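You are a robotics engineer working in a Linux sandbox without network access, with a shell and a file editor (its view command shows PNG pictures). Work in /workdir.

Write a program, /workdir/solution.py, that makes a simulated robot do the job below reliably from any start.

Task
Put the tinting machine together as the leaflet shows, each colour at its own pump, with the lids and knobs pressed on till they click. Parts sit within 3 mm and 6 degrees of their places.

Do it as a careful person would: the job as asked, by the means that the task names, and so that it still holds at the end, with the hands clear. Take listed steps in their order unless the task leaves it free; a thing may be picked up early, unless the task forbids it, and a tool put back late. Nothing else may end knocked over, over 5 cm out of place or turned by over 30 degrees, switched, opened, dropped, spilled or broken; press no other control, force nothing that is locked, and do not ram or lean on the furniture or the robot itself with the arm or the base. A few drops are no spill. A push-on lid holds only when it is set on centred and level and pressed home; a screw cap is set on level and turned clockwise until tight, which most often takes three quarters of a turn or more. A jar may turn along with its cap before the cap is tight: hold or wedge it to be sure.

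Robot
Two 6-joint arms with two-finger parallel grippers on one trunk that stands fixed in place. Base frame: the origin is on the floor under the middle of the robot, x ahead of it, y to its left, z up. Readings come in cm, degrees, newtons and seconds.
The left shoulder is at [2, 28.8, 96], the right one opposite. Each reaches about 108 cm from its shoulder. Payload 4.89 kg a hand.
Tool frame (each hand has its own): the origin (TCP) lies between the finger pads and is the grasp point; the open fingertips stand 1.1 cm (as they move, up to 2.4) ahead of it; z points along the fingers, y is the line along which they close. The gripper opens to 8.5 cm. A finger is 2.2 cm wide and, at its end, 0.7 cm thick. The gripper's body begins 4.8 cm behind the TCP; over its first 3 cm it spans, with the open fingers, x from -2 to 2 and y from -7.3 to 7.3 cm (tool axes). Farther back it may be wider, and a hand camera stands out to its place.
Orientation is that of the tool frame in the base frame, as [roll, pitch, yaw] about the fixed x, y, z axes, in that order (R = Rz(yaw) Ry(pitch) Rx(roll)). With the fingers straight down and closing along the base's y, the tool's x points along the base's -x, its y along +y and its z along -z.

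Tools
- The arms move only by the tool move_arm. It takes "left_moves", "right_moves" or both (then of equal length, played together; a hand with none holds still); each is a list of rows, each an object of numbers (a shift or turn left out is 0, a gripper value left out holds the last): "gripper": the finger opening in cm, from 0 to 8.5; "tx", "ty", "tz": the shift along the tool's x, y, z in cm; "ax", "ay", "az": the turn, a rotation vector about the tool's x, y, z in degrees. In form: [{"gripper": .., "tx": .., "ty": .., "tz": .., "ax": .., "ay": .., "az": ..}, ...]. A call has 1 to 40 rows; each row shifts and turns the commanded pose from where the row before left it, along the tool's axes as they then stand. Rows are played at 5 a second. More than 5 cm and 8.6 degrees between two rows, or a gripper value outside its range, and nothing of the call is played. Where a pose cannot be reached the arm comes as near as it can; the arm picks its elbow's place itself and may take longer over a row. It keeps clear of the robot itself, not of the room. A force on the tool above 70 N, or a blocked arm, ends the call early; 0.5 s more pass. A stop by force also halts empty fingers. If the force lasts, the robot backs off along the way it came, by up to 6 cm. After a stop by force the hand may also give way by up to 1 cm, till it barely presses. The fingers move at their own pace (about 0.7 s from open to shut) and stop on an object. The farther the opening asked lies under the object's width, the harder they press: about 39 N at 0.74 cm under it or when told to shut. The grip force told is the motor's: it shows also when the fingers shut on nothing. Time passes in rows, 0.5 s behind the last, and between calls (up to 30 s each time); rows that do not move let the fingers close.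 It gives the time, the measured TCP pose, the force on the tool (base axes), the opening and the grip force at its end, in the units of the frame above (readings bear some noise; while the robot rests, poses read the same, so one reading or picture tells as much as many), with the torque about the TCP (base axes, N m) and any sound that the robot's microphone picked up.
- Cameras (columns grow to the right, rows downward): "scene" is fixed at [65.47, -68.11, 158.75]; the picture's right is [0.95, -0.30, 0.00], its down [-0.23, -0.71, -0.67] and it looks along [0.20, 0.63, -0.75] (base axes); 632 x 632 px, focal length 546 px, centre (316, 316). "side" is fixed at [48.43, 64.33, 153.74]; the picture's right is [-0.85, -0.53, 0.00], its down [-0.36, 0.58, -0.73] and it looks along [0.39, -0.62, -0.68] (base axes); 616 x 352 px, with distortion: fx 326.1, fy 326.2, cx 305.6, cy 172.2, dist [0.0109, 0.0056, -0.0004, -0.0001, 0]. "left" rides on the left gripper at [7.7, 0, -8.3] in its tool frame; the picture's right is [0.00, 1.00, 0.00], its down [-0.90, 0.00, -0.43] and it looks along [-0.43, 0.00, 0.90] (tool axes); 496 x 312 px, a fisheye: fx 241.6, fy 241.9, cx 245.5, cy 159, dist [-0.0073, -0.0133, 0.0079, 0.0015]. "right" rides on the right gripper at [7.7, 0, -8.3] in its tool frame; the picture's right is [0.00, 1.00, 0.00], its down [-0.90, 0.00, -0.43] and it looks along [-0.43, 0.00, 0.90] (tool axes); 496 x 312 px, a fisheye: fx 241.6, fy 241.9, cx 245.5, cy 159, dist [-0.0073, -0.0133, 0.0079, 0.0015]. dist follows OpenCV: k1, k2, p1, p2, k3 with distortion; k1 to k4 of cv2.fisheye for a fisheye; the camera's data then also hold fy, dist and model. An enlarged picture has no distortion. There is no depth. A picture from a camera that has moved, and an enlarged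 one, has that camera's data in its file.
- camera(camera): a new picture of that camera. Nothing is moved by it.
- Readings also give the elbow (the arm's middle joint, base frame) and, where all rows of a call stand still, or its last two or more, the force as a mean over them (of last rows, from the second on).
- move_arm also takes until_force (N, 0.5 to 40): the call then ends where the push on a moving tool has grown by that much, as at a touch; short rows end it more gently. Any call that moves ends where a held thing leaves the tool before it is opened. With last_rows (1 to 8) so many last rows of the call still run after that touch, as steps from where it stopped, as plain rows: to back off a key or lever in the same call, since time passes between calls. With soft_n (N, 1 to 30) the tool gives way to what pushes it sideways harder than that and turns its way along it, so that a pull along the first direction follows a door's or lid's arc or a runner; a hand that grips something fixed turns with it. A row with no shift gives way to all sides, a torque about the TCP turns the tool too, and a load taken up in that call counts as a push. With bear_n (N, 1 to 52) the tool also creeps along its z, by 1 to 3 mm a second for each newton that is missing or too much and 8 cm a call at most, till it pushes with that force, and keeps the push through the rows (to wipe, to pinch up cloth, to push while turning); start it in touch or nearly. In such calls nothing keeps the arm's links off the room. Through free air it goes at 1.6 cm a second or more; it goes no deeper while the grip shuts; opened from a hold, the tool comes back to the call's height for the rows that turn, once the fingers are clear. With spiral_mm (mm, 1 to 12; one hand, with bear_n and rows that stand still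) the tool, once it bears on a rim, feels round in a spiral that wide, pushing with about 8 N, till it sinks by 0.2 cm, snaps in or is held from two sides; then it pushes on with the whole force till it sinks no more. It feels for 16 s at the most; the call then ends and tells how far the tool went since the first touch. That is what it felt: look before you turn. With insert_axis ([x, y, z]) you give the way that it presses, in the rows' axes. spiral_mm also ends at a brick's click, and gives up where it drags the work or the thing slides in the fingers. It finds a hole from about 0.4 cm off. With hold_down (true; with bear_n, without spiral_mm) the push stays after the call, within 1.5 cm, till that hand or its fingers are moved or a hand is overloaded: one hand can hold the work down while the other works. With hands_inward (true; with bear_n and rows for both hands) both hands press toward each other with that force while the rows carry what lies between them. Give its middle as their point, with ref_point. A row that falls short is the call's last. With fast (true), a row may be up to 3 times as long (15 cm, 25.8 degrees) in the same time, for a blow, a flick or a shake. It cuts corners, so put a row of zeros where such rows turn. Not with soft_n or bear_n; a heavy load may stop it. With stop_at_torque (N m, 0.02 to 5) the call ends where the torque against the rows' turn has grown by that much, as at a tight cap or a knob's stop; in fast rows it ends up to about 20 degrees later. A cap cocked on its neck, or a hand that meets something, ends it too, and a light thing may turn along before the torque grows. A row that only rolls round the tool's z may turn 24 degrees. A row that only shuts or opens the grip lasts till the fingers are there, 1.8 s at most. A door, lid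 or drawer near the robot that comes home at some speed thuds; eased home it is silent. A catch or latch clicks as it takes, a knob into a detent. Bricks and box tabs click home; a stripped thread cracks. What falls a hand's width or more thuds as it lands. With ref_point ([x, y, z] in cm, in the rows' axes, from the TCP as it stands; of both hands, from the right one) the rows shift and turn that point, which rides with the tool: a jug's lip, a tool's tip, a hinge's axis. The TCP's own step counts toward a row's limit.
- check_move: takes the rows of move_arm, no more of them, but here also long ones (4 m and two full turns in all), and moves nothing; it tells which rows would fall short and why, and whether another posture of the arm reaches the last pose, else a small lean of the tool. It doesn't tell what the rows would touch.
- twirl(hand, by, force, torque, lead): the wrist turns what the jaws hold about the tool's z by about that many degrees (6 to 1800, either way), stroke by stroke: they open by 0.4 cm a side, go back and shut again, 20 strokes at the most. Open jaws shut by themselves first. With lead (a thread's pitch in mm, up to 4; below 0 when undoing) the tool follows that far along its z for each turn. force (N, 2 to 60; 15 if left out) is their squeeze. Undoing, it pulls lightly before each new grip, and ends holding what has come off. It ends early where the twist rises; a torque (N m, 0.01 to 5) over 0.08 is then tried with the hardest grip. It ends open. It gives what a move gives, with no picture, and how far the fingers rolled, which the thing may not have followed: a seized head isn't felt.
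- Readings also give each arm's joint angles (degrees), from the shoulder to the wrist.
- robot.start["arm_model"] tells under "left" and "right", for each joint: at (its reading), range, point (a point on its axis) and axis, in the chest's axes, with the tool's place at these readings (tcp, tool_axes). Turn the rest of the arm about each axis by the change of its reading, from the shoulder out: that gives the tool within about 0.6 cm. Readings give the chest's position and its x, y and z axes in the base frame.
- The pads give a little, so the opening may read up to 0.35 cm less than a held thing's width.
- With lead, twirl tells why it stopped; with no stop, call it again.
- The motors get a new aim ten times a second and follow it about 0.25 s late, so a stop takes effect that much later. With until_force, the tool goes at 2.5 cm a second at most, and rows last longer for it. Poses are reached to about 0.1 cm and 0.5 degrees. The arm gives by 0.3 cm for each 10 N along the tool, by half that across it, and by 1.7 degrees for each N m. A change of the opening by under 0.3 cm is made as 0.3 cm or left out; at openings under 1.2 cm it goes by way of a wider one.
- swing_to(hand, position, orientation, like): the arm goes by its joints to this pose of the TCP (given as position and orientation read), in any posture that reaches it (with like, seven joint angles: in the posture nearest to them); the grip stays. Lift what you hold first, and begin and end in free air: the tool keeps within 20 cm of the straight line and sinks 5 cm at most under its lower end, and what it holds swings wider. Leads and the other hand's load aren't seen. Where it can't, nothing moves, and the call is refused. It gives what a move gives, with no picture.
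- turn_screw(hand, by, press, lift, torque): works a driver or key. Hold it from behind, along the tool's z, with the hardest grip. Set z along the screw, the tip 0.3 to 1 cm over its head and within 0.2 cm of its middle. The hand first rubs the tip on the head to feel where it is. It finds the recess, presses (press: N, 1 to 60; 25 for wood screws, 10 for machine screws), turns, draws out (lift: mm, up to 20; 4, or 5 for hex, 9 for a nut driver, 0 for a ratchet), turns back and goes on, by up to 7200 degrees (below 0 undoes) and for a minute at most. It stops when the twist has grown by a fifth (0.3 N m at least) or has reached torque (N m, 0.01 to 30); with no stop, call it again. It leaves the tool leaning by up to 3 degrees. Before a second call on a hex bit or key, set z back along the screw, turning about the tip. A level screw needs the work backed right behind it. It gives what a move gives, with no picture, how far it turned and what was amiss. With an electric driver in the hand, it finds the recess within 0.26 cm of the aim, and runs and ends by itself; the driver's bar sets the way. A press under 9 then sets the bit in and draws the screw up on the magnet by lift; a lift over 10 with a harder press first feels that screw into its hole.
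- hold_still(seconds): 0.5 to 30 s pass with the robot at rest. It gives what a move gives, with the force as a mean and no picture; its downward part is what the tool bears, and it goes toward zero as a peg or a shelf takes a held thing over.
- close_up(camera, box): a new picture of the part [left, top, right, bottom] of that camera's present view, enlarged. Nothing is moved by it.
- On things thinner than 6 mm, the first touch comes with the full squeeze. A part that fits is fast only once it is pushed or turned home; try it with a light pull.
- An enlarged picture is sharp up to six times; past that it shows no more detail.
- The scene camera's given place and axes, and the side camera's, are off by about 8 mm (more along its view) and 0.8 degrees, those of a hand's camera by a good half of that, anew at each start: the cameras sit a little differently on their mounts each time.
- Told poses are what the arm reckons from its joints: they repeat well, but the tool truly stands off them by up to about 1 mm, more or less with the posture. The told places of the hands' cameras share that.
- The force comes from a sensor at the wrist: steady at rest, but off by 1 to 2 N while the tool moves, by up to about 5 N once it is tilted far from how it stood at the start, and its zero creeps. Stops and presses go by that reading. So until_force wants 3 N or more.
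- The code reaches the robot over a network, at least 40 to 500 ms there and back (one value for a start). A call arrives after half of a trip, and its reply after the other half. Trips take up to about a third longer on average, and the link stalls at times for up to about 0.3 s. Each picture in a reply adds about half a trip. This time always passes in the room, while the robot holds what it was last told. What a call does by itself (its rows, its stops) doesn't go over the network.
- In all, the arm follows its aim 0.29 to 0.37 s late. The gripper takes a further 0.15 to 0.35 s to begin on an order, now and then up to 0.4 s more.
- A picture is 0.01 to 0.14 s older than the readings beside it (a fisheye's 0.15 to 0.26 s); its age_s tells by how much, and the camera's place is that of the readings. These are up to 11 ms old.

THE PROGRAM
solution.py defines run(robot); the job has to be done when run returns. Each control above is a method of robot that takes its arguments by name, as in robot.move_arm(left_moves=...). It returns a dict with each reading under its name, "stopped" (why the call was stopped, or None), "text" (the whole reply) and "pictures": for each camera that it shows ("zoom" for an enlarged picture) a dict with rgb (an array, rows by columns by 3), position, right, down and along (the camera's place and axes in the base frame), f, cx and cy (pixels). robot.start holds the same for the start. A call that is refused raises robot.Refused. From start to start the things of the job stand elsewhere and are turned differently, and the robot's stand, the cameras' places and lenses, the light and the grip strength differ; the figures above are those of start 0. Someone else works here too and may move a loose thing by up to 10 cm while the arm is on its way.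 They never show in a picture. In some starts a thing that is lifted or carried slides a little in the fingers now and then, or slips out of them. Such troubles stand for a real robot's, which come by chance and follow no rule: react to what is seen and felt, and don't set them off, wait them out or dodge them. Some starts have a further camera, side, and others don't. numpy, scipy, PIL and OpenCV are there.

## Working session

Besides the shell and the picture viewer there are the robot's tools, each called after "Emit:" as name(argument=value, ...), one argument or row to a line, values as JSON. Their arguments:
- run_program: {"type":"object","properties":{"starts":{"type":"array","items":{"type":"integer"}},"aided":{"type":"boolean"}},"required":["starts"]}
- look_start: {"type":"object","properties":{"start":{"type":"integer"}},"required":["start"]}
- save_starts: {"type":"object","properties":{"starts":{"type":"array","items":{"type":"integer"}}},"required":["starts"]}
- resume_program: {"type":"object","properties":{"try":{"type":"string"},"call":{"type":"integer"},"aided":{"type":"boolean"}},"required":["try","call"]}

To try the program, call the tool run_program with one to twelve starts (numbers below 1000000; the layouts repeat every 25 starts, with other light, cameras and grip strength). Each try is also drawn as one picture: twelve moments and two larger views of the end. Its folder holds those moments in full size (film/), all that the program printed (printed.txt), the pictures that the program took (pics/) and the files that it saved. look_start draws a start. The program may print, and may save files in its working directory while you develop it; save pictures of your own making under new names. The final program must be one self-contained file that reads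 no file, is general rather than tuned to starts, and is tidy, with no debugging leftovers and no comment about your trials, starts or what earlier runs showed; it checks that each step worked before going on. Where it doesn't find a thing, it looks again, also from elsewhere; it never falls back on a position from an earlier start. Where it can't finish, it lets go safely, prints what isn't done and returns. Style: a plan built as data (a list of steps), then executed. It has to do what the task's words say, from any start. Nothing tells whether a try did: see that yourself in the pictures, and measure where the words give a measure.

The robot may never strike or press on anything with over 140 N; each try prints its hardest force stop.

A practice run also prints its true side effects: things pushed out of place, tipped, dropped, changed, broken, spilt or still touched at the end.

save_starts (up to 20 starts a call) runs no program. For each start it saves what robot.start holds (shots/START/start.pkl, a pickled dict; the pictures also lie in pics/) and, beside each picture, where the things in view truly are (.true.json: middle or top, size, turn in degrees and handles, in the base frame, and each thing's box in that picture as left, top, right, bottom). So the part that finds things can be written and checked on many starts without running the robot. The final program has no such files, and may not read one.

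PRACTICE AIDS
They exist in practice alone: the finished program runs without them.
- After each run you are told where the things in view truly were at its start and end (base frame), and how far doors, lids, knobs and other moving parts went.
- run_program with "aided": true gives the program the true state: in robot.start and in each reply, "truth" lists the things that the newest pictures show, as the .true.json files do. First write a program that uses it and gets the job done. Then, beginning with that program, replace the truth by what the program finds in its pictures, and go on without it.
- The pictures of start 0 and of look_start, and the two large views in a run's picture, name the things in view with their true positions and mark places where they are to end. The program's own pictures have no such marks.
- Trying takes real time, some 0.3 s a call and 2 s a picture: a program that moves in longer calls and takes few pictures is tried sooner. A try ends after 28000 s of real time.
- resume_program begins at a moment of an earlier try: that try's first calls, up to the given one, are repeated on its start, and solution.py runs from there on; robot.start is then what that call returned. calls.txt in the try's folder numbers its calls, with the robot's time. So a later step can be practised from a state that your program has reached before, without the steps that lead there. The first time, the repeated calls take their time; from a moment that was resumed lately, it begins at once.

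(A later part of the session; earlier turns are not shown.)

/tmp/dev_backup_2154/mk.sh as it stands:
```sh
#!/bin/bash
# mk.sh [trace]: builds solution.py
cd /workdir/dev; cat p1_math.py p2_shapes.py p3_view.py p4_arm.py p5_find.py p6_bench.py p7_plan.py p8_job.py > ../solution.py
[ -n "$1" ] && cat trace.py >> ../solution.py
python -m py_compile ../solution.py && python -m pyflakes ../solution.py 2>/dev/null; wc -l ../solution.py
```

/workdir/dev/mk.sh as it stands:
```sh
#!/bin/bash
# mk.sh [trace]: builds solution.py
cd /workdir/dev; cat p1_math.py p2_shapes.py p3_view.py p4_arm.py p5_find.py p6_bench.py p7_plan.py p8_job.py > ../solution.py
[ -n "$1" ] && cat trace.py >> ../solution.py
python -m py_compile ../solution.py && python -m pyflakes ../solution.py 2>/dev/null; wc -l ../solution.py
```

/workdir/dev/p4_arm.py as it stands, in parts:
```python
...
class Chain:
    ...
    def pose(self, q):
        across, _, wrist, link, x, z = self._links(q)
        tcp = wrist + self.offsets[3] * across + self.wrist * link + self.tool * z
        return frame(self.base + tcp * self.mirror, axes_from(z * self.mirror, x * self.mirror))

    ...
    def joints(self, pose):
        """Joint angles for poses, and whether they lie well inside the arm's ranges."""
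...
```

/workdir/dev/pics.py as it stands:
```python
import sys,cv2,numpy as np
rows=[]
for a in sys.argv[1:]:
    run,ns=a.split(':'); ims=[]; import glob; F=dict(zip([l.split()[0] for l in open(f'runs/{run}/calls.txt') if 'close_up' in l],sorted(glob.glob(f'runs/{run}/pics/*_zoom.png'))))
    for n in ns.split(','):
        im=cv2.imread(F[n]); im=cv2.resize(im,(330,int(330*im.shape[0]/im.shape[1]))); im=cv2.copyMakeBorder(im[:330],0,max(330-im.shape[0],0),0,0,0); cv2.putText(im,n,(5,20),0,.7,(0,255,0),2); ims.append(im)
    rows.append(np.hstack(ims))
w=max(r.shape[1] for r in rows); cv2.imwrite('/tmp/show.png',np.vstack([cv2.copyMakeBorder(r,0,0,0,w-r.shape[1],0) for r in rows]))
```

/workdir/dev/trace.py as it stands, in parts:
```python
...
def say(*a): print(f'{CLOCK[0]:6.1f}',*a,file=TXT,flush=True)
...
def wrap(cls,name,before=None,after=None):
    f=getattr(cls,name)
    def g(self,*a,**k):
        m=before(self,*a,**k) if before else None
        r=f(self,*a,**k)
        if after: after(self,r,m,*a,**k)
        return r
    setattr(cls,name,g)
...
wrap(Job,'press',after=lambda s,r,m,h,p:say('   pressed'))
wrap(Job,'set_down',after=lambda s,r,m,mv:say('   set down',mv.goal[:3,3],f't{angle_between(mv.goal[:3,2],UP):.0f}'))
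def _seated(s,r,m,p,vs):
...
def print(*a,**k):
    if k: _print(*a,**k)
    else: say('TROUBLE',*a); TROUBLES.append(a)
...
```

View /tmp/show.png

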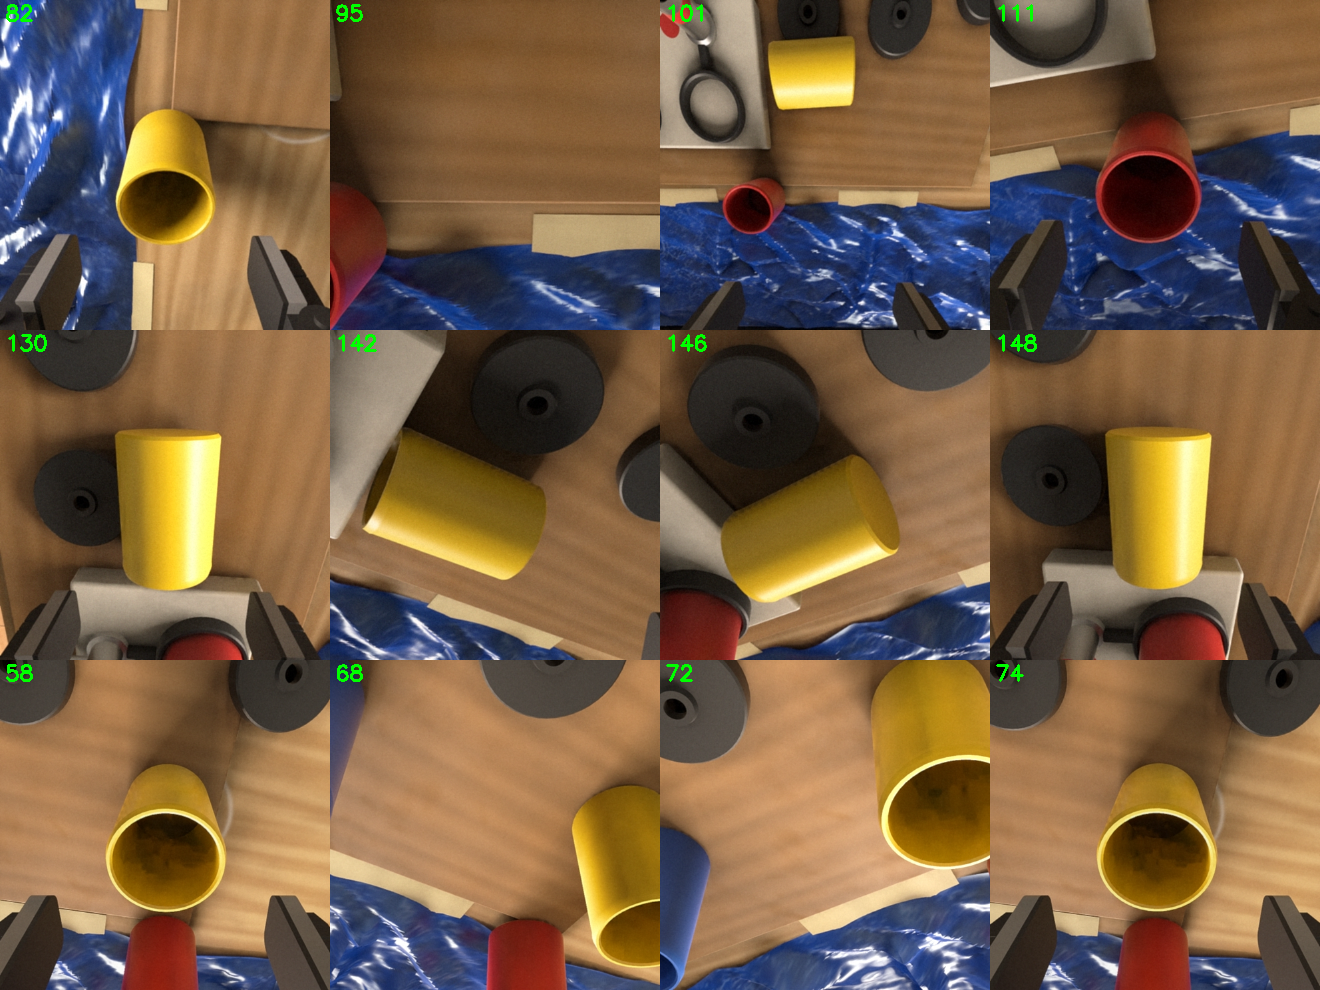

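Emit:
run_program(
  starts=[6017,250018,71119,9020,404046,18222,923,654324],
)

```text
start 6017: the program ran to its end; ended at 881 s after 407 calls; force stops 0; side effects: none; picture: runs/027_start6017/film.png
truly, at the start (base frame, cm): tinting machine middle [71.6, 12.0, 85.0], turned -90.0 degrees; red canister middle [80.4, 34.9, 84.7], turned 143.0 degrees; stirring paddle middle [70.7, -11.5, 85.7], turned 155.0 degrees; red plunger middle [81.6, -0.7, 84.2], turned -172.0 degrees; yellow canister middle [84.2, 46.6, 84.6], turned 95.0 degrees; stirring paddle middle [78.4, -16.0, 85.7], turned -45.0 degrees; yellow plunger middle [69.2, -5.0, 84.2], turned 90.0 degrees; blue canister middle [71.6, 54.3, 84.3], turned -69.0 degrees; stirring paddle middle [67.2, -23.9, 85.7], turned 95.0 degrees; blue plunger middle [61.7, 11.9, 84.2], turned 44.0 degrees; canister lid middle [62.6, 53.6, 81.3], turned -58.0 degrees; grey stirrer knob middle [63.4, -9.5, 81.8], turned 81.0 degrees; canister lid middle [62.8, 39.8, 81.6], turned -75.0 degrees; grey stirrer knob middle [65.9, -17.6, 81.8], turned 17.0 degrees; canister lid middle [66.8, 30.8, 81.6], turned -90.0 degrees; grey stirrer knob middle [70.1, -30.0, 80.9], turned -169.0 degrees
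truly, at the end (base frame, cm): tinting machine middle [71.6, 12.0, 85.0], turned -90.0 degrees; red canister middle [74.9, 21.0, 87.3], turned 134.0 degrees; stirring paddle middle [74.7, 12.1, 88.7], turned 175.0 degrees; red plunger middle [68.4, 21.0, 87.4], turned 109.0 degrees; yellow canister middle [74.7, 12.0, 87.3], turned 46.0 degrees; stirring paddle middle [74.8, 3.1, 88.7], turned -33.0 degrees; yellow plunger middle [68.4, 12.0, 87.4], turned 112.0 degrees; blue canister middle [74.8, 3.0, 87.3], turned -160.0 degrees; stirring paddle middle [74.9, 21.1, 88.7], turned 137.0 degrees; blue plunger middle [68.4, 3.0, 87.4], turned 15.0 degrees; canister lid middle [74.7, 12.0, 91.1], turned -163.0 degrees; grey stirrer knob middle [74.7, 12.1, 93.5], turned 93.0 degrees; canister lid middle [74.9, 21.0, 91.1], turned -94.0 degrees; grey stirrer knob middle [74.9, 21.1, 93.5], turned 49.0 degrees; canister lid middle [74.8, 3.0, 91.1], turned -58.0 degrees; grey stirrer knob middle [74.8, 3.1, 93.5], turned -69.0 degrees

start 250018: the program ran to its end; ended at 966 s after 438 calls; force stops 0; side effects: none; picture: runs/027_start250018/film.png
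truly, at the start (base frame, cm): tinting machine middle [86.6, -8.0, 85.0], turned -90.0 degrees; red canister middle [91.1, 34.1, 84.3], turned 158.0 degrees; stirring paddle middle [93.4, -28.0, 85.7], turned -45.0 degrees; red plunger middle [80.3, -42.3, 84.2], turned -163.0 degrees; yellow canister middle [99.9, 33.7, 84.5], turned -80.0 degrees; stirring paddle middle [93.4, -36.0, 85.7], turned -45.0 degrees; yellow plunger middle [83.3, -26.3, 84.2], turned 140.0 degrees; blue canister middle [90.2, 22.9, 84.7], turned 11.0 degrees; stirring paddle middle [88.6, -57.1, 81.6], turned -23.0 degrees; blue plunger middle [96.5, -9.0, 84.2], turned 92.0 degrees; canister lid middle [78.8, 34.0, 81.3], turned 54.0 degrees; grey stirrer knob middle [75.5, -23.1, 81.8], turned -110.0 degrees; canister lid middle [78.6, 24.6, 81.6], turned -27.0 degrees; grey stirrer knob middle [81.4, -34.1, 81.8], turned 173.0 degrees; canister lid middle [81.8, 10.8, 81.6], turned -90.0 degrees; grey stirrer knob middle [81.1, -50.3, 81.3], turned -5.0 degrees
truly, at the end (base frame, cm): tinting machine middle [86.6, -8.0, 85.0], turned -90.0 degrees; red canister middle [89.9, 1.0, 87.3], turned 82.0 degrees; stirring paddle middle [89.9, -7.9, 88.7], turned -29.0 degrees; red plunger middle [83.4, 1.0, 87.4], turned -127.0 degrees; yellow canister middle [89.9, -8.0, 87.3], turned -152.0 degrees; stirring paddle middle [89.9, 1.0, 88.7], turned -18.0 degrees; yellow plunger middle [83.4, -8.0, 87.4], turned 156.0 degrees; blue canister middle [89.8, -17.0, 87.3], turned -24.0 degrees; stirring paddle middle [89.8, -17.1, 88.7], turned 132.0 degrees; blue plunger middle [83.4, -17.0, 87.4], turned 99.0 degrees; canister lid middle [89.9, 1.0, 91.1], turned -61.0 degrees;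 grey stirrer knob middle [89.9, 1.0, 93.5], turned -84.0 degrees; canister lid middle [89.9, -8.0, 91.1], turned -69.0 degrees; grey stirrer knob middle [89.9, -7.9, 93.5], turned -161.0 degrees; canister lid middle [89.8, -17.0, 91.1], turned -133.0 degrees; grey stirrer knob middle [89.8, -17.1, 93.5], turned 59.0 degrees

start 71119: the program ran to its end; ended at 950 s after 463 calls; force stops 0; side effects: none; picture: runs/027_start71119/film.png
truly, at the start (base frame, cm): tinting machine middle [81.6, -3.7, 85.0], turned -89.0 degrees; red canister middle [84.2, 23.7, 84.7], turned -2.0 degrees; stirring paddle middle [97.4, -9.9, 82.1], turned 161.0 degrees; red plunger middle [92.2, -42.7, 84.2], turned 51.0 degrees; yellow canister middle [91.5, 33.9, 84.7], turned 126.0 degrees; stirring paddle middle [88.7, -31.6, 85.7], turned -44.0 degrees; yellow plunger middle [90.2, -23.6, 84.2], turned -90.0 degrees; blue canister middle [86.9, 15.8, 84.7], turned -89.0 degrees; stirring paddle middle [85.2, -40.7, 85.7], turned -23.0 degrees; blue plunger middle [71.0, -28.0, 84.2], turned -85.0 degrees; canister lid middle [77.1, 36.8, 81.5], turned -104.0 degrees; grey stirrer knob middle [71.2, -22.9, 81.8], turned -74.0 degrees; canister lid middle [76.5, 23.9, 81.6], turned -89.0 degrees; grey stirrer knob middle [76.2, -29.9, 81.8], turned -122.0 degrees; canister lid middle [76.6, 15.1, 81.6], turned -89.0 degrees; grey stirrer knob middle [76.3, -47.0, 80.9], turned 44.0 degrees
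truly, at the end (base frame, cm): tinting machine middle [81.6, -3.7, 85.0], turned -89.0 degrees; red canister middle [84.7, 5.4, 87.3], turned 7.0 degrees; stirring paddle middle [85.0, -12.6, 88.7], turned 145.0 degrees; red plunger middle [78.3, 5.3, 87.4], turned 85.0 degrees; yellow canister middle [84.9, -3.6, 87.3], turned 89.0 degrees; stirring paddle middle [84.9, -3.6, 88.7], turned -19.0 degrees; yellow plunger middle [78.3, -3.7, 87.4], turned -65.0 degrees; blue canister middle [84.9, -12.6, 87.3], turned -105.0 degrees; stirring paddle middle [84.8, 5.5, 88.7], turned 21.0 degrees; blue plunger middle [78.5, -12.7, 87.4], turned -71.0 degrees; canister lid middle [84.7, 5.4, 91.1], turned 176.0 degrees; grey stirrer knob middle [84.8, 5.5, 93.5], turned -10.0 degrees; canister lid middle [84.9, -3.6, 91.1], turned -114.0 degrees; grey stirrer knob middle [84.9, -3.6, 93.5], turned -86.0 degrees; canister lid middle [84.9, -12.6, 91.1], turned -146.0 degrees; grey stirrer knob middle [85.0, -12.6, 93.5], turned 93.0 degrees

start 9020: the program ran to its end; ended at 892 s after 455 calls; force stops 0; side effects: none; picture: runs/027_start9020/film.png
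truly, at the start (base frame, cm): tinting machine middle [81.6, 2.0, 85.0], turned -90.0 degrees; red canister middle [85.6, 30.5, 84.7], turned 124.0 degrees; stirring paddle middle [91.7, -19.7, 85.7], turned 14.0 degrees; red plunger middle [71.0, 4.1, 84.2], turned 18.0 degrees; yellow canister middle [85.2, 41.9, 84.7], turned -17.0 degrees; stirring paddle middle [90.2, -31.2, 85.7], turned -158.0 degrees; yellow plunger middle [79.6, -30.1, 84.2], turned 137.0 degrees; blue canister middle [94.3, 28.9, 84.8], turned -77.0 degrees; stirring paddle middle [87.8, -46.4, 82.2], turned 159.0 degrees; blue plunger middle [82.3, -24.3, 84.2], turned 161.0 degrees; canister lid middle [76.8, 38.4, 81.6], turned -90.0 degrees; grey stirrer knob middle [71.0, -14.1, 81.8], turned -25.0 degrees; canister lid middle [72.1, 28.7, 81.6], turned -85.0 degrees; grey stirrer knob middle [72.4, -28.5, 81.8], turned -146.0 degrees; canister lid middle [76.8, 20.8, 81.6], turned -90.0 degrees; grey stirrer knob middle [76.2, -39.9, 80.9], turned 180.0 degrees
truly, at the end (base frame, cm): tinting machine middle [81.6, 2.0, 85.0], turned -90.0 degrees; red canister middle [84.9, 11.0, 87.3], turned 88.0 degrees; stirring paddle middle [84.9, 1.9, 88.7], turned 27.0 degrees; red plunger middle [78.4, 10.9, 87.4], turned 31.0 degrees; yellow canister middle [84.9, 1.9, 87.3], turned -43.0 degrees; stirring paddle middle [84.9, 11.0, 88.7], turned -125.0 degrees; yellow plunger middle [78.4, 2.0, 87.4], turned 160.0 degrees; blue canister middle [84.9, -7.1, 87.3], turned -132.0 degrees; stirring paddle middle [84.8, -7.1, 88.7], turned -66.0 degrees; blue plunger middle [78.4, -7.0, 87.4], turned 174.0 degrees; canister lid middle [84.9, 1.9, 91.1], turned -116.0 degrees; grey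 stirrer knob middle [84.8, -7.1, 93.5], turned -4.0 degrees; canister lid middle [84.9, 11.0, 91.1], turned -101.0 degrees; grey stirrer knob middle [84.9, 11.0, 93.5], turned -112.0 degrees; canister lid middle [84.9, -7.1, 91.1], turned -57.0 degrees; grey stirrer knob middle [84.9, 1.9, 93.5], turned -66.0 degrees
mount lid 2 of 3: the fingers missed the part

start 404046: the program ran to its end; ended at 848 s after 422 calls; force stops 0; side effects: none; picture: runs/027_start404046/film.png
truly, at the start (base frame, cm): tinting machine middle [71.6, -8.0, 85.0], turned -90.0 degrees; red canister middle [79.2, 13.3, 84.7], turned 77.0 degrees; stirring paddle middle [80.0, -26.1, 85.7], turned 66.0 degrees; red plunger middle [84.2, -17.2, 83.3], turned 41.0 degrees; yellow canister middle [74.7, 22.4, 84.7], turned -52.0 degrees; stirring paddle middle [61.5, -36.0, 85.7], turned 97.0 degrees; yellow plunger middle [71.1, -46.1, 84.2], turned 24.0 degrees; blue canister middle [84.2, 21.2, 84.8], turned 166.0 degrees; stirring paddle middle [82.4, -44.8, 85.7], turned 168.0 degrees; blue plunger middle [83.8, -9.5, 83.3], turned 177.0 degrees; canister lid middle [64.0, 33.2, 81.4], turned 23.0 degrees; grey stirrer knob middle [66.0, -29.9, 81.8], turned 145.0 degrees; canister lid middle [62.6, 18.5, 81.6], turned 3.0 degrees; grey stirrer knob middle [69.9, -38.8, 81.8], turned 116.0 degrees; canister lid middle [69.9, 11.3, 81.6], turned 178.0 degrees; grey stirrer knob middle [63.9, -46.9, 81.8], turned 26.0 degrees
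truly, at the end (base frame, cm): tinting machine middle [71.6, -8.0, 85.0], turned -90.0 degrees; red canister middle [74.9, 1.0, 87.3], turned 27.0 degrees; stirring paddle middle [74.9, -8.0, 88.7], turned 86.0 degrees; red plunger middle [68.4, 1.0, 87.4], turned -9.0 degrees; yellow canister middle [74.9, -8.0, 87.3], turned -72.0 degrees; stirring paddle middle [74.9, 1.0, 88.7], turned 122.0 degrees; yellow plunger middle [68.5, -8.0, 87.4], turned 44.0 degrees; blue canister middle [74.9, -17.0, 87.3], turned 121.0 degrees; stirring paddle middle [74.9, -17.0, 88.7], turned -172.0 degrees; blue plunger middle [68.4, -17.1, 87.4], turned -112.0 degrees; canister lid middle [74.9, 1.0, 91.1], turned -78.0 degrees; grey stirrer knob middle [74.9, -8.0, 93.5], turned 165.0 degrees; canister lid middle [74.9, -8.0, 91.1], turned -17.0 degrees; grey stirrer knob middle [74.9, -17.0, 93.5], turned 62.0 degrees; canister lid middle [74.9, -17.0, 91.1], turned 159.0 degrees; grey stirrer knob middle [74.9, 1.0, 93.5], turned 64.0 degrees

start 18222: the program ran to its end; ended at 1020 s after 445 calls; force stops 0; side effects: none; picture: runs/027_start18222/film.png
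truly, at the start (base frame, cm): tinting machine middle [81.6, -3.0, 85.0], turned -90.0 degrees; red canister middle [90.9, 25.9, 84.7], turned -85.0 degrees; stirring paddle middle [91.7, -24.4, 85.7], turned 156.0 degrees; red plunger middle [72.9, -45.2, 81.4], turned 4.0 degrees; yellow canister middle [88.3, 36.2, 84.7], turned 71.0 degrees; stirring paddle middle [100.4, -2.8, 82.1], turned 99.0 degrees; yellow plunger middle [71.8, -13.6, 84.2], turned 14.0 degrees; blue canister middle [93.4, 8.8, 84.8], turned 45.0 degrees; stirring paddle middle [80.0, -44.9, 84.8], turned 38.0 degrees; blue plunger middle [75.3, -30.4, 84.2], turned -169.0 degrees; canister lid middle [72.3, 33.0, 81.6], turned -61.0 degrees; grey stirrer knob middle [78.2, -23.1, 81.8], turned 37.0 degrees; canister lid middle [76.8, 24.6, 81.6], turned -90.0 degrees; grey stirrer knob middle [70.7, -33.9, 81.8], turned -58.0 degrees; canister lid middle [76.8, 15.8, 81.6], turned -90.0 degrees; grey stirrer knob middle [76.9, -36.8, 81.8], turned 137.0 degrees
truly, at the end (base frame, cm): tinting machine middle [81.6, -3.0, 85.0], turned -90.0 degrees; red canister middle [84.9, 6.0, 87.3], turned -125.0 degrees; stirring paddle middle [84.8, -3.0, 88.7], turned 166.0 degrees; red plunger middle [78.4, 6.0, 87.4], turned 77.0 degrees; yellow canister middle [84.9, -3.0, 87.3], turned 51.0 degrees; stirring paddle middle [84.9, -11.9, 88.7], turned 16.0 degrees; yellow plunger middle [78.4, -3.0, 87.4], turned 15.0 degrees; blue canister middle [84.8, -11.9, 87.3], turned -1.0 degrees; stirring paddle middle [84.9, 6.1, 88.7], turned 79.0 degrees; blue plunger middle [78.4, -12.1, 87.4], turned -158.0 degrees; canister lid middle [84.9, 6.0, 91.1], turned -81.0 degrees; grey stirrer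 knob middle [84.9, -11.9, 93.5], turned 34.0 degrees; canister lid middle [84.9, -3.0, 91.1], turned -119.0 degrees; grey stirrer knob middle [84.9, 6.1, 93.5], turned -27.0 degrees; canister lid middle [84.8, -11.9, 91.1], turned -139.0 degrees; grey stirrer knob middle [84.8, -3.0, 93.5], turned -152.0 degrees

start 923: the program ran to its end; ended at 855 s after 428 calls; force stops 0; side effects: none; picture: runs/027_start923/film.png
truly, at the start (base frame, cm): tinting machine middle [76.6, -3.0, 85.0], turned -90.0 degrees; red canister middle [82.1, 24.8, 84.7], turned -90.0 degrees; stirring paddle middle [89.7, -21.1, 85.5], turned 114.0 degrees; red plunger middle [77.5, -28.9, 84.2], turned -28.0 degrees; yellow canister middle [83.0, 39.1, 84.3], turned 52.0 degrees; stirring paddle middle [89.0, -31.5, 85.8], turned 18.0 degrees; yellow plunger middle [71.8, -31.9, 84.2], turned -169.0 degrees; blue canister middle [82.1, 16.4, 84.7], turned -90.0 degrees; stirring paddle middle [83.7, -48.3, 82.2], turned -49.0 degrees; blue plunger middle [80.8, -20.0, 84.2], turned -141.0 degrees; canister lid middle [70.9, 37.8, 81.5], turned 76.0 degrees; grey stirrer knob middle [71.5, -25.0, 81.8], turned -135.0 degrees; canister lid middle [71.8, 24.6, 81.6], turned -90.0 degrees; grey stirrer knob middle [65.7, -31.5, 81.8], turned 64.0 degrees; canister lid middle [74.1, 16.2, 81.6], turned 5.0 degrees; grey stirrer knob middle [76.6, -44.8, 80.9], turned -51.0 degrees
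truly, at the end (base frame, cm): tinting machine middle [76.6, -3.0, 85.0], turned -90.0 degrees; red canister middle [79.9, 6.0, 87.3], turned -79.0 degrees; stirring paddle middle [79.9, -2.9, 88.7], turned 119.0 degrees; red plunger middle [73.5, 6.0, 87.4], turned -59.0 degrees; yellow canister middle [79.9, -3.0, 87.3], turned -40.0 degrees; stirring paddle middle [79.8, 6.0, 88.7], turned 47.0 degrees; yellow plunger middle [73.5, -3.0, 87.4], turned 162.0 degrees; blue canister middle [79.8, -12.0, 87.3], turned -130.0 degrees; stirring paddle middle [79.9, -12.0, 88.7], turned 101.0 degrees; blue plunger middle [73.5, -12.0, 87.4], turned 160.0 degrees; canister lid middle [79.9, 6.0, 91.1], turned -6.0 degrees; grey stirrer knob middle [79.9, -2.9, 93.5], turned -78.0 degrees; canister lid middle [79.9, -3.0, 91.1], turned -109.0 degrees; grey stirrer knob middle [79.8, 6.0, 93.5], turned 94.0 degrees; canister lid middle [79.8, -12.0, 91.1], turned -25.0 degrees; grey stirrer knob middle [79.9, -12.0, 93.5], turned 47.0 degrees

start 654324: the program ran to its end; ended at 1056 s after 517 calls; force stops 0; side effects: none; picture: runs/027_start654324/film.png
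truly, at the start (base frame, cm): tinting machine middle [83.3, -1.8, 84.9], turned -11.0 degrees; red canister middle [86.8, 33.1, 84.7], turned 129.0 degrees; stirring paddle middle [93.1, -19.4, 82.3], turned -142.0 degrees; red plunger middle [73.4, -13.6, 84.2], turned -103.0 degrees; yellow canister middle [87.8, 44.0, 84.4], turned -31.0 degrees; stirring paddle middle [83.4, -26.0, 85.7], turned -45.0 degrees; yellow plunger middle [72.0, -37.4, 84.2], turned 127.0 degrees; blue canister middle [83.7, 19.1, 84.7], turned -51.0 degrees; stirring paddle middle [80.5, -37.6, 85.7], turned 145.0 degrees; blue plunger middle [76.4, -18.0, 84.2], turned -90.0 degrees; canister lid middle [71.8, 38.4, 81.6], turned -90.0 degrees; grey stirrer knob middle [67.7, -14.1, 81.8], turned -41.0 degrees; canister lid middle [71.8, 29.6, 81.6], turned -90.0 degrees; grey stirrer knob middle [66.8, -25.4, 81.8], turned 179.0 degrees; canister lid middle [68.0, 21.5, 81.6], turned 174.0 degrees; grey stirrer knob middle [66.4, -34.4, 81.8], turned -12.0 degrees
truly, at the end (base frame, cm): tinting machine middle [83.3, -1.7, 84.9], turned -11.0 degrees; red canister middle [75.2, 3.1, 87.3], turned 72.0 degrees; stirring paddle middle [92.7, -0.2, 88.6], turned -170.0 degrees; red plunger middle [73.4, -13.6, 84.2], turned -103.0 degrees; yellow canister middle [84.0, 1.4, 87.2], turned -173.0 degrees; stirring paddle middle [84.1, 1.5, 88.7], turned -20.0 degrees; yellow plunger middle [72.0, -37.4, 84.2], turned 127.0 degrees; blue canister middle [92.7, -0.2, 87.1], turned -81.0 degrees; stirring paddle middle [75.2, 3.0, 88.7], turned -180.0 degrees; blue plunger middle [76.4, -18.0, 84.2], turned -90.0 degrees; canister lid middle [84.0, 1.4, 91.1], turned -117.0 degrees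; grey stirrer knob middle [92.7, -0.2, 93.3], turned -26.0 degrees; canister lid middle [92.8, -0.2, 91.0], turned -108.0 degrees; grey stirrer knob middle [84.1, 1.5, 93.4], turned -154.0 degrees; canister lid middle [75.2, 3.1, 91.1], turned 148.0 degrees; grey stirrer knob middle [75.3, 3.0, 93.5], turned 22.0 degrees
mount paddle 3 of 3: something is in the fingers' way
mount knob 3 of 3: it does not click
mount knob 3 of 3: it does not click
mount knob 3 of 3: it does not click
mount knob 3 of 3: it does not click
mount knob 3 of 3: it does not click
mount knob 3 of 3: it does not click
Not done: mount knob 3 of 3; mount plunger 1 of 3; mount plunger 2 of 3; mount plunger 3 of 3; inspect the machine
```

```bash
cd /workdir; python - <<'EOF'
L=[l.split() for l in open('runs/027_start654324/calls.txt')]
print([(int(l[0]),round(float(l[1]))) for l in L if l[3]=='close_up'][-42:])
EOF
echo; sed -n 345,392p runs/027_start654324/calls.txt | awk '{printf "%s:%s%s ",$1,$2,($4=="close_up"?"P":"")}'
```

```text
[(210, 462), (212, 467), (214, 470), (216, 472), (218, 475), (227, 493), (234, 506), (240, 518), (242, 524), (249, 540), (259, 558), (267, 573), (269, 578), (276, 594), (283, 608), (291, 623), (294, 632), (301, 648), (311, 665), (319, 680), (321, 685), (330, 704), (337, 716), (343, 728), (345, 732), (353, 750), (363, 766), (374, 788), (381, 801), (388, 813), (400, 837), (409, 853), (417, 867), (430, 892), (439, 908), (449, 924), (462, 949), (471, 965), (481, 981), (492, 1004), (499, 1017), (506, 1028)]

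345:732.3P 346:733.8 347:735.2 348:738.6 349:741.3 350:742.9 351:745.1 352:749.5 353:749.7P 354:751.5 355:753.3 356:754.7 357:756.1 358:757.5 359:760.1 360:761.6 361:763.0 362:765.6 363:765.8P 364:768.0 365:769.6 366:773.6 367:776.6 368:779.4 369:781.7 370:784.3 371:785.5 372:786.7 373:788.2 374:788.4P 375:789.9 376:793.2 377:795.8 378:797.4 379:799.6 380:801.0 381:801.2P 382:803.0 383:804.8 384:807.6 385:809.0 386:810.4 387:813.0 388:813.2P 389:815.4 390:817.0 391:818.5 392:822.5 
```

```bash
cd /workdir; python dev/pics.py 027_start654324:345,353,363,374 027_start654324:381,388,400,409
```

```text
(no output)
```

View /tmp/show.png

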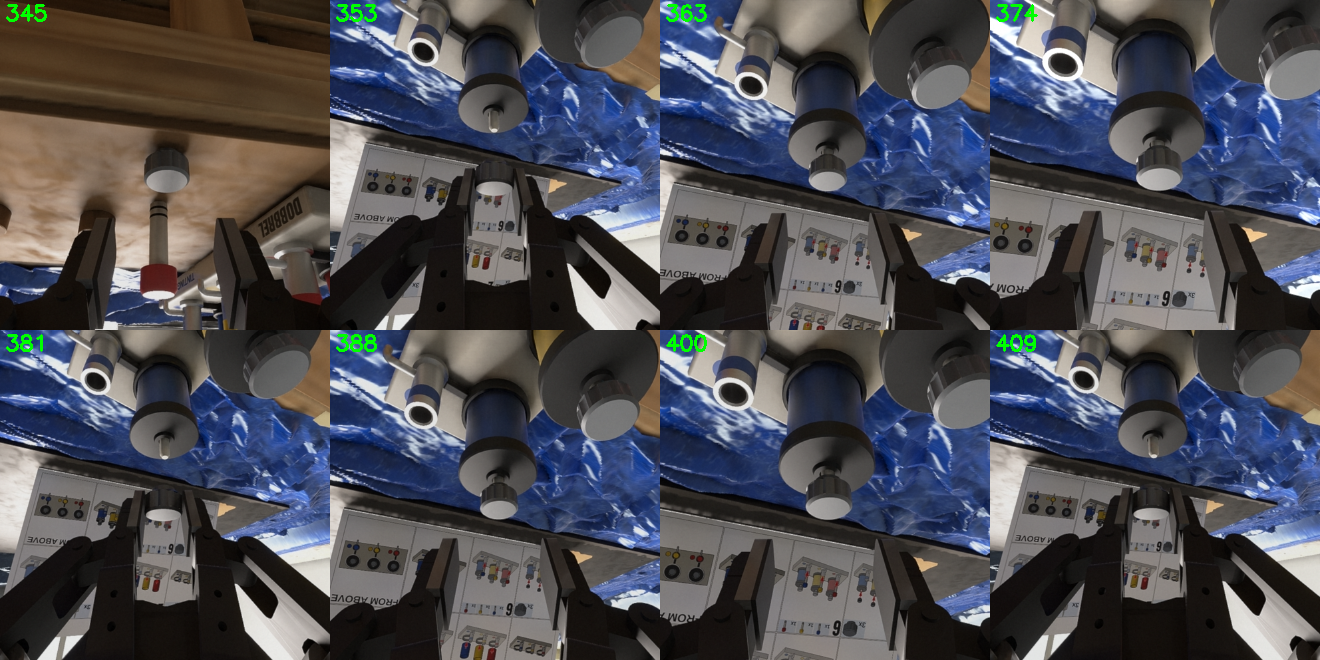

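```bash
cd /workdir; python - <<'EOF'
s=open('dev/trace.py').read()
s=s.replace("wrap(Job,'set_down'","""wrap(Planner,'pressing',after=lambda s,r,m,h,p:say('   pressing',h.side,f'cost {r[0]:.1f}',r[1] is not None and (r[1][:3,3],'z',r[1][:3,2],'q',h.chain.joints(r[1])[0].round(),'part',p.pose[:3,3])))
def _played(s,r,m,*a,**k):
    if 'press' in [x.name for x in traceback.extract_stack()][-6:-2]: say('     play',k,s.pose[:3,3],'z',s.pose[:3,2],'F',s.force,'M',LAST[0].get(s.side+'_moment'),'w',s.width)
wrap(Hand,'play',after=_played)
wrap(Job,'set_down'""",1)
open('dev/trace.py','w').write(s)
EOF
dev/mk.sh t; grep -h -A3 "does not click" runs/0[12]*/trace.txt | head -3; grep -l "does not click" runs/0[12]*/trace.txt
```

```text
1988 ../solution.py
 646.1 TROUBLE mount knob 1 of 3: it does not click
 646.1   free hands [('left', None, 6.0), ('right', None, 6.04)]
 648.5   locate knob [ 75.62 -16.82  93.55]
runs/018_start300202/trace.txt
```

Emit:
run_program(
  starts=[654324,124],
  aided=true,
)

```text
start 654324: the program ran to its end; ended at 1148 s after 560 calls; force stops 0; side effects: none; picture: runs/028_start654324/film.png
truly, at the start (base frame, cm): tinting machine middle [83.3, -1.8, 84.9], turned -11.0 degrees; red canister middle [86.8, 33.1, 84.7], turned 129.0 degrees; stirring paddle middle [93.1, -19.4, 82.3], turned -142.0 degrees; red plunger middle [73.4, -13.6, 84.2], turned -103.0 degrees; yellow canister middle [87.8, 44.0, 84.4], turned -31.0 degrees; stirring paddle middle [83.4, -26.0, 85.7], turned -45.0 degrees; yellow plunger middle [72.0, -37.4, 84.2], turned 127.0 degrees; blue canister middle [83.7, 19.1, 84.7], turned -51.0 degrees; stirring paddle middle [80.5, -37.6, 85.7], turned 145.0 degrees; blue plunger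 middle [76.4, -18.0, 84.2], turned -90.0 degrees; canister lid middle [71.8, 38.4, 81.6], turned -90.0 degrees; grey stirrer knob middle [67.7, -14.1, 81.8], turned -41.0 degrees; canister lid middle [71.8, 29.6, 81.6], turned -90.0 degrees; grey stirrer knob middle [66.8, -25.4, 81.8], turned 179.0 degrees; canister lid middle [68.0, 21.5, 81.6], turned 174.0 degrees; grey stirrer knob middle [66.4, -34.4, 81.8], turned -12.0 degrees
truly, at the end (base frame, cm): tinting machine middle [83.3, -1.7, 84.9], turned -11.0 degrees; red canister middle [75.2, 3.1, 87.3], turned 75.0 degrees; stirring paddle middle [92.8, -0.2, 88.6], turned -173.0 degrees; red plunger middle [73.9, -3.3, 87.4], turned -37.0 degrees; yellow canister middle [84.0, 1.4, 87.2], turned 178.0 degrees; stirring paddle middle [84.0, 1.5, 88.7], turned -21.0 degrees; yellow plunger middle [82.8, -4.9, 87.3], turned 173.0 degrees; blue canister middle [92.8, -0.2, 87.1], turned -114.0 degrees; stirring paddle middle [75.2, 3.0, 88.7], turned -178.0 degrees; blue plunger middle [91.6, -6.5, 87.2], turned -74.0 degrees; canister lid middle [84.0, 1.4, 91.1], turned -115.0 degrees; grey stirrer knob middle [92.9, -0.2, 93.4], turned -30.0 degrees; canister lid middle [92.8, -0.2, 91.0], turned -115.0 degrees; grey stirrer knob middle [84.1, 1.5, 93.4], turned -158.0 degrees; canister lid middle [75.2, 3.0, 91.1], turned 149.0 degrees; grey stirrer knob middle [75.3, 3.0, 93.5], turned 27.0 degrees
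done 15 troubles 6 pics 117 real 1669s cpu 76s mem 331

start 124: the program ran to its end; ended at 966 s after 455 calls; force stops 0; side effects: none; picture: runs/028_start124/film.png
truly, at the start (base frame, cm): tinting machine middle [83.3, -1.8, 84.9], turned -11.0 degrees; red canister middle [86.8, 33.1, 84.7], turned 129.0 degrees; stirring paddle middle [93.1, -19.4, 82.3], turned -142.0 degrees; red plunger middle [73.4, -13.6, 84.2], turned -103.0 degrees; yellow canister middle [87.8, 44.0, 84.4], turned -31.0 degrees; stirring paddle middle [83.4, -26.0, 85.7], turned -45.0 degrees; yellow plunger middle [72.0, -37.4, 84.2], turned 127.0 degrees; blue canister middle [83.7, 19.1, 84.7], turned -51.0 degrees; stirring paddle middle [80.5, -37.6, 85.7], turned 145.0 degrees; blue plunger middle [76.4, -18.0, 84.2], turned -90.0 degrees; canister lid middle [71.8, 38.4, 81.6], turned -90.0 degrees; grey stirrer knob middle [67.7, -14.1, 81.8], turned -41.0 degrees; canister lid middle [71.8, 29.6, 81.6], turned -90.0 degrees; grey stirrer knob middle [66.8, -25.4, 81.8], turned 179.0 degrees; canister lid middle [68.0, 21.5, 81.6], turned 174.0 degrees; grey stirrer knob middle [66.4, -34.4, 81.8], turned -12.0 degrees
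truly, at the end (base frame, cm): tinting machine middle [83.3, -1.8, 84.9], turned -11.0 degrees; red canister middle [75.2, 3.0, 87.3], turned 74.0 degrees; stirring paddle middle [92.9, -0.2, 88.6], turned -170.0 degrees; red plunger middle [73.9, -3.3, 87.4], turned -36.0 degrees; yellow canister middle [84.0, 1.4, 87.2], turned 179.0 degrees; stirring paddle middle [84.0, 1.4, 88.7], turned -28.0 degrees; yellow plunger middle [82.7, -4.9, 87.3], turned 173.0 degrees; blue canister middle [92.8, -0.2, 87.1], turned -85.0 degrees; stirring paddle middle [75.2, 3.0, 88.7], turned -179.0 degrees; blue plunger middle [91.6, -6.6, 87.2], turned -74.0 degrees; canister lid middle [75.2, 3.0, 91.1], turned -113.0 degrees; grey stirrer knob middle [92.9, -0.3, 93.4], turned -38.0 degrees; canister lid middle [84.0, 1.4, 91.1], turned -113.0 degrees; grey stirrer knob middle [84.1, 1.4, 93.4], turned -153.0 degrees; canister lid middle [92.9, -0.3, 91.0], turned 165.0 degrees; grey stirrer knob middle [75.2, 3.0, 93.5], turned 22.0 degrees
done 15 troubles 2 pics 107 real 1318s cpu 73s mem 333
```

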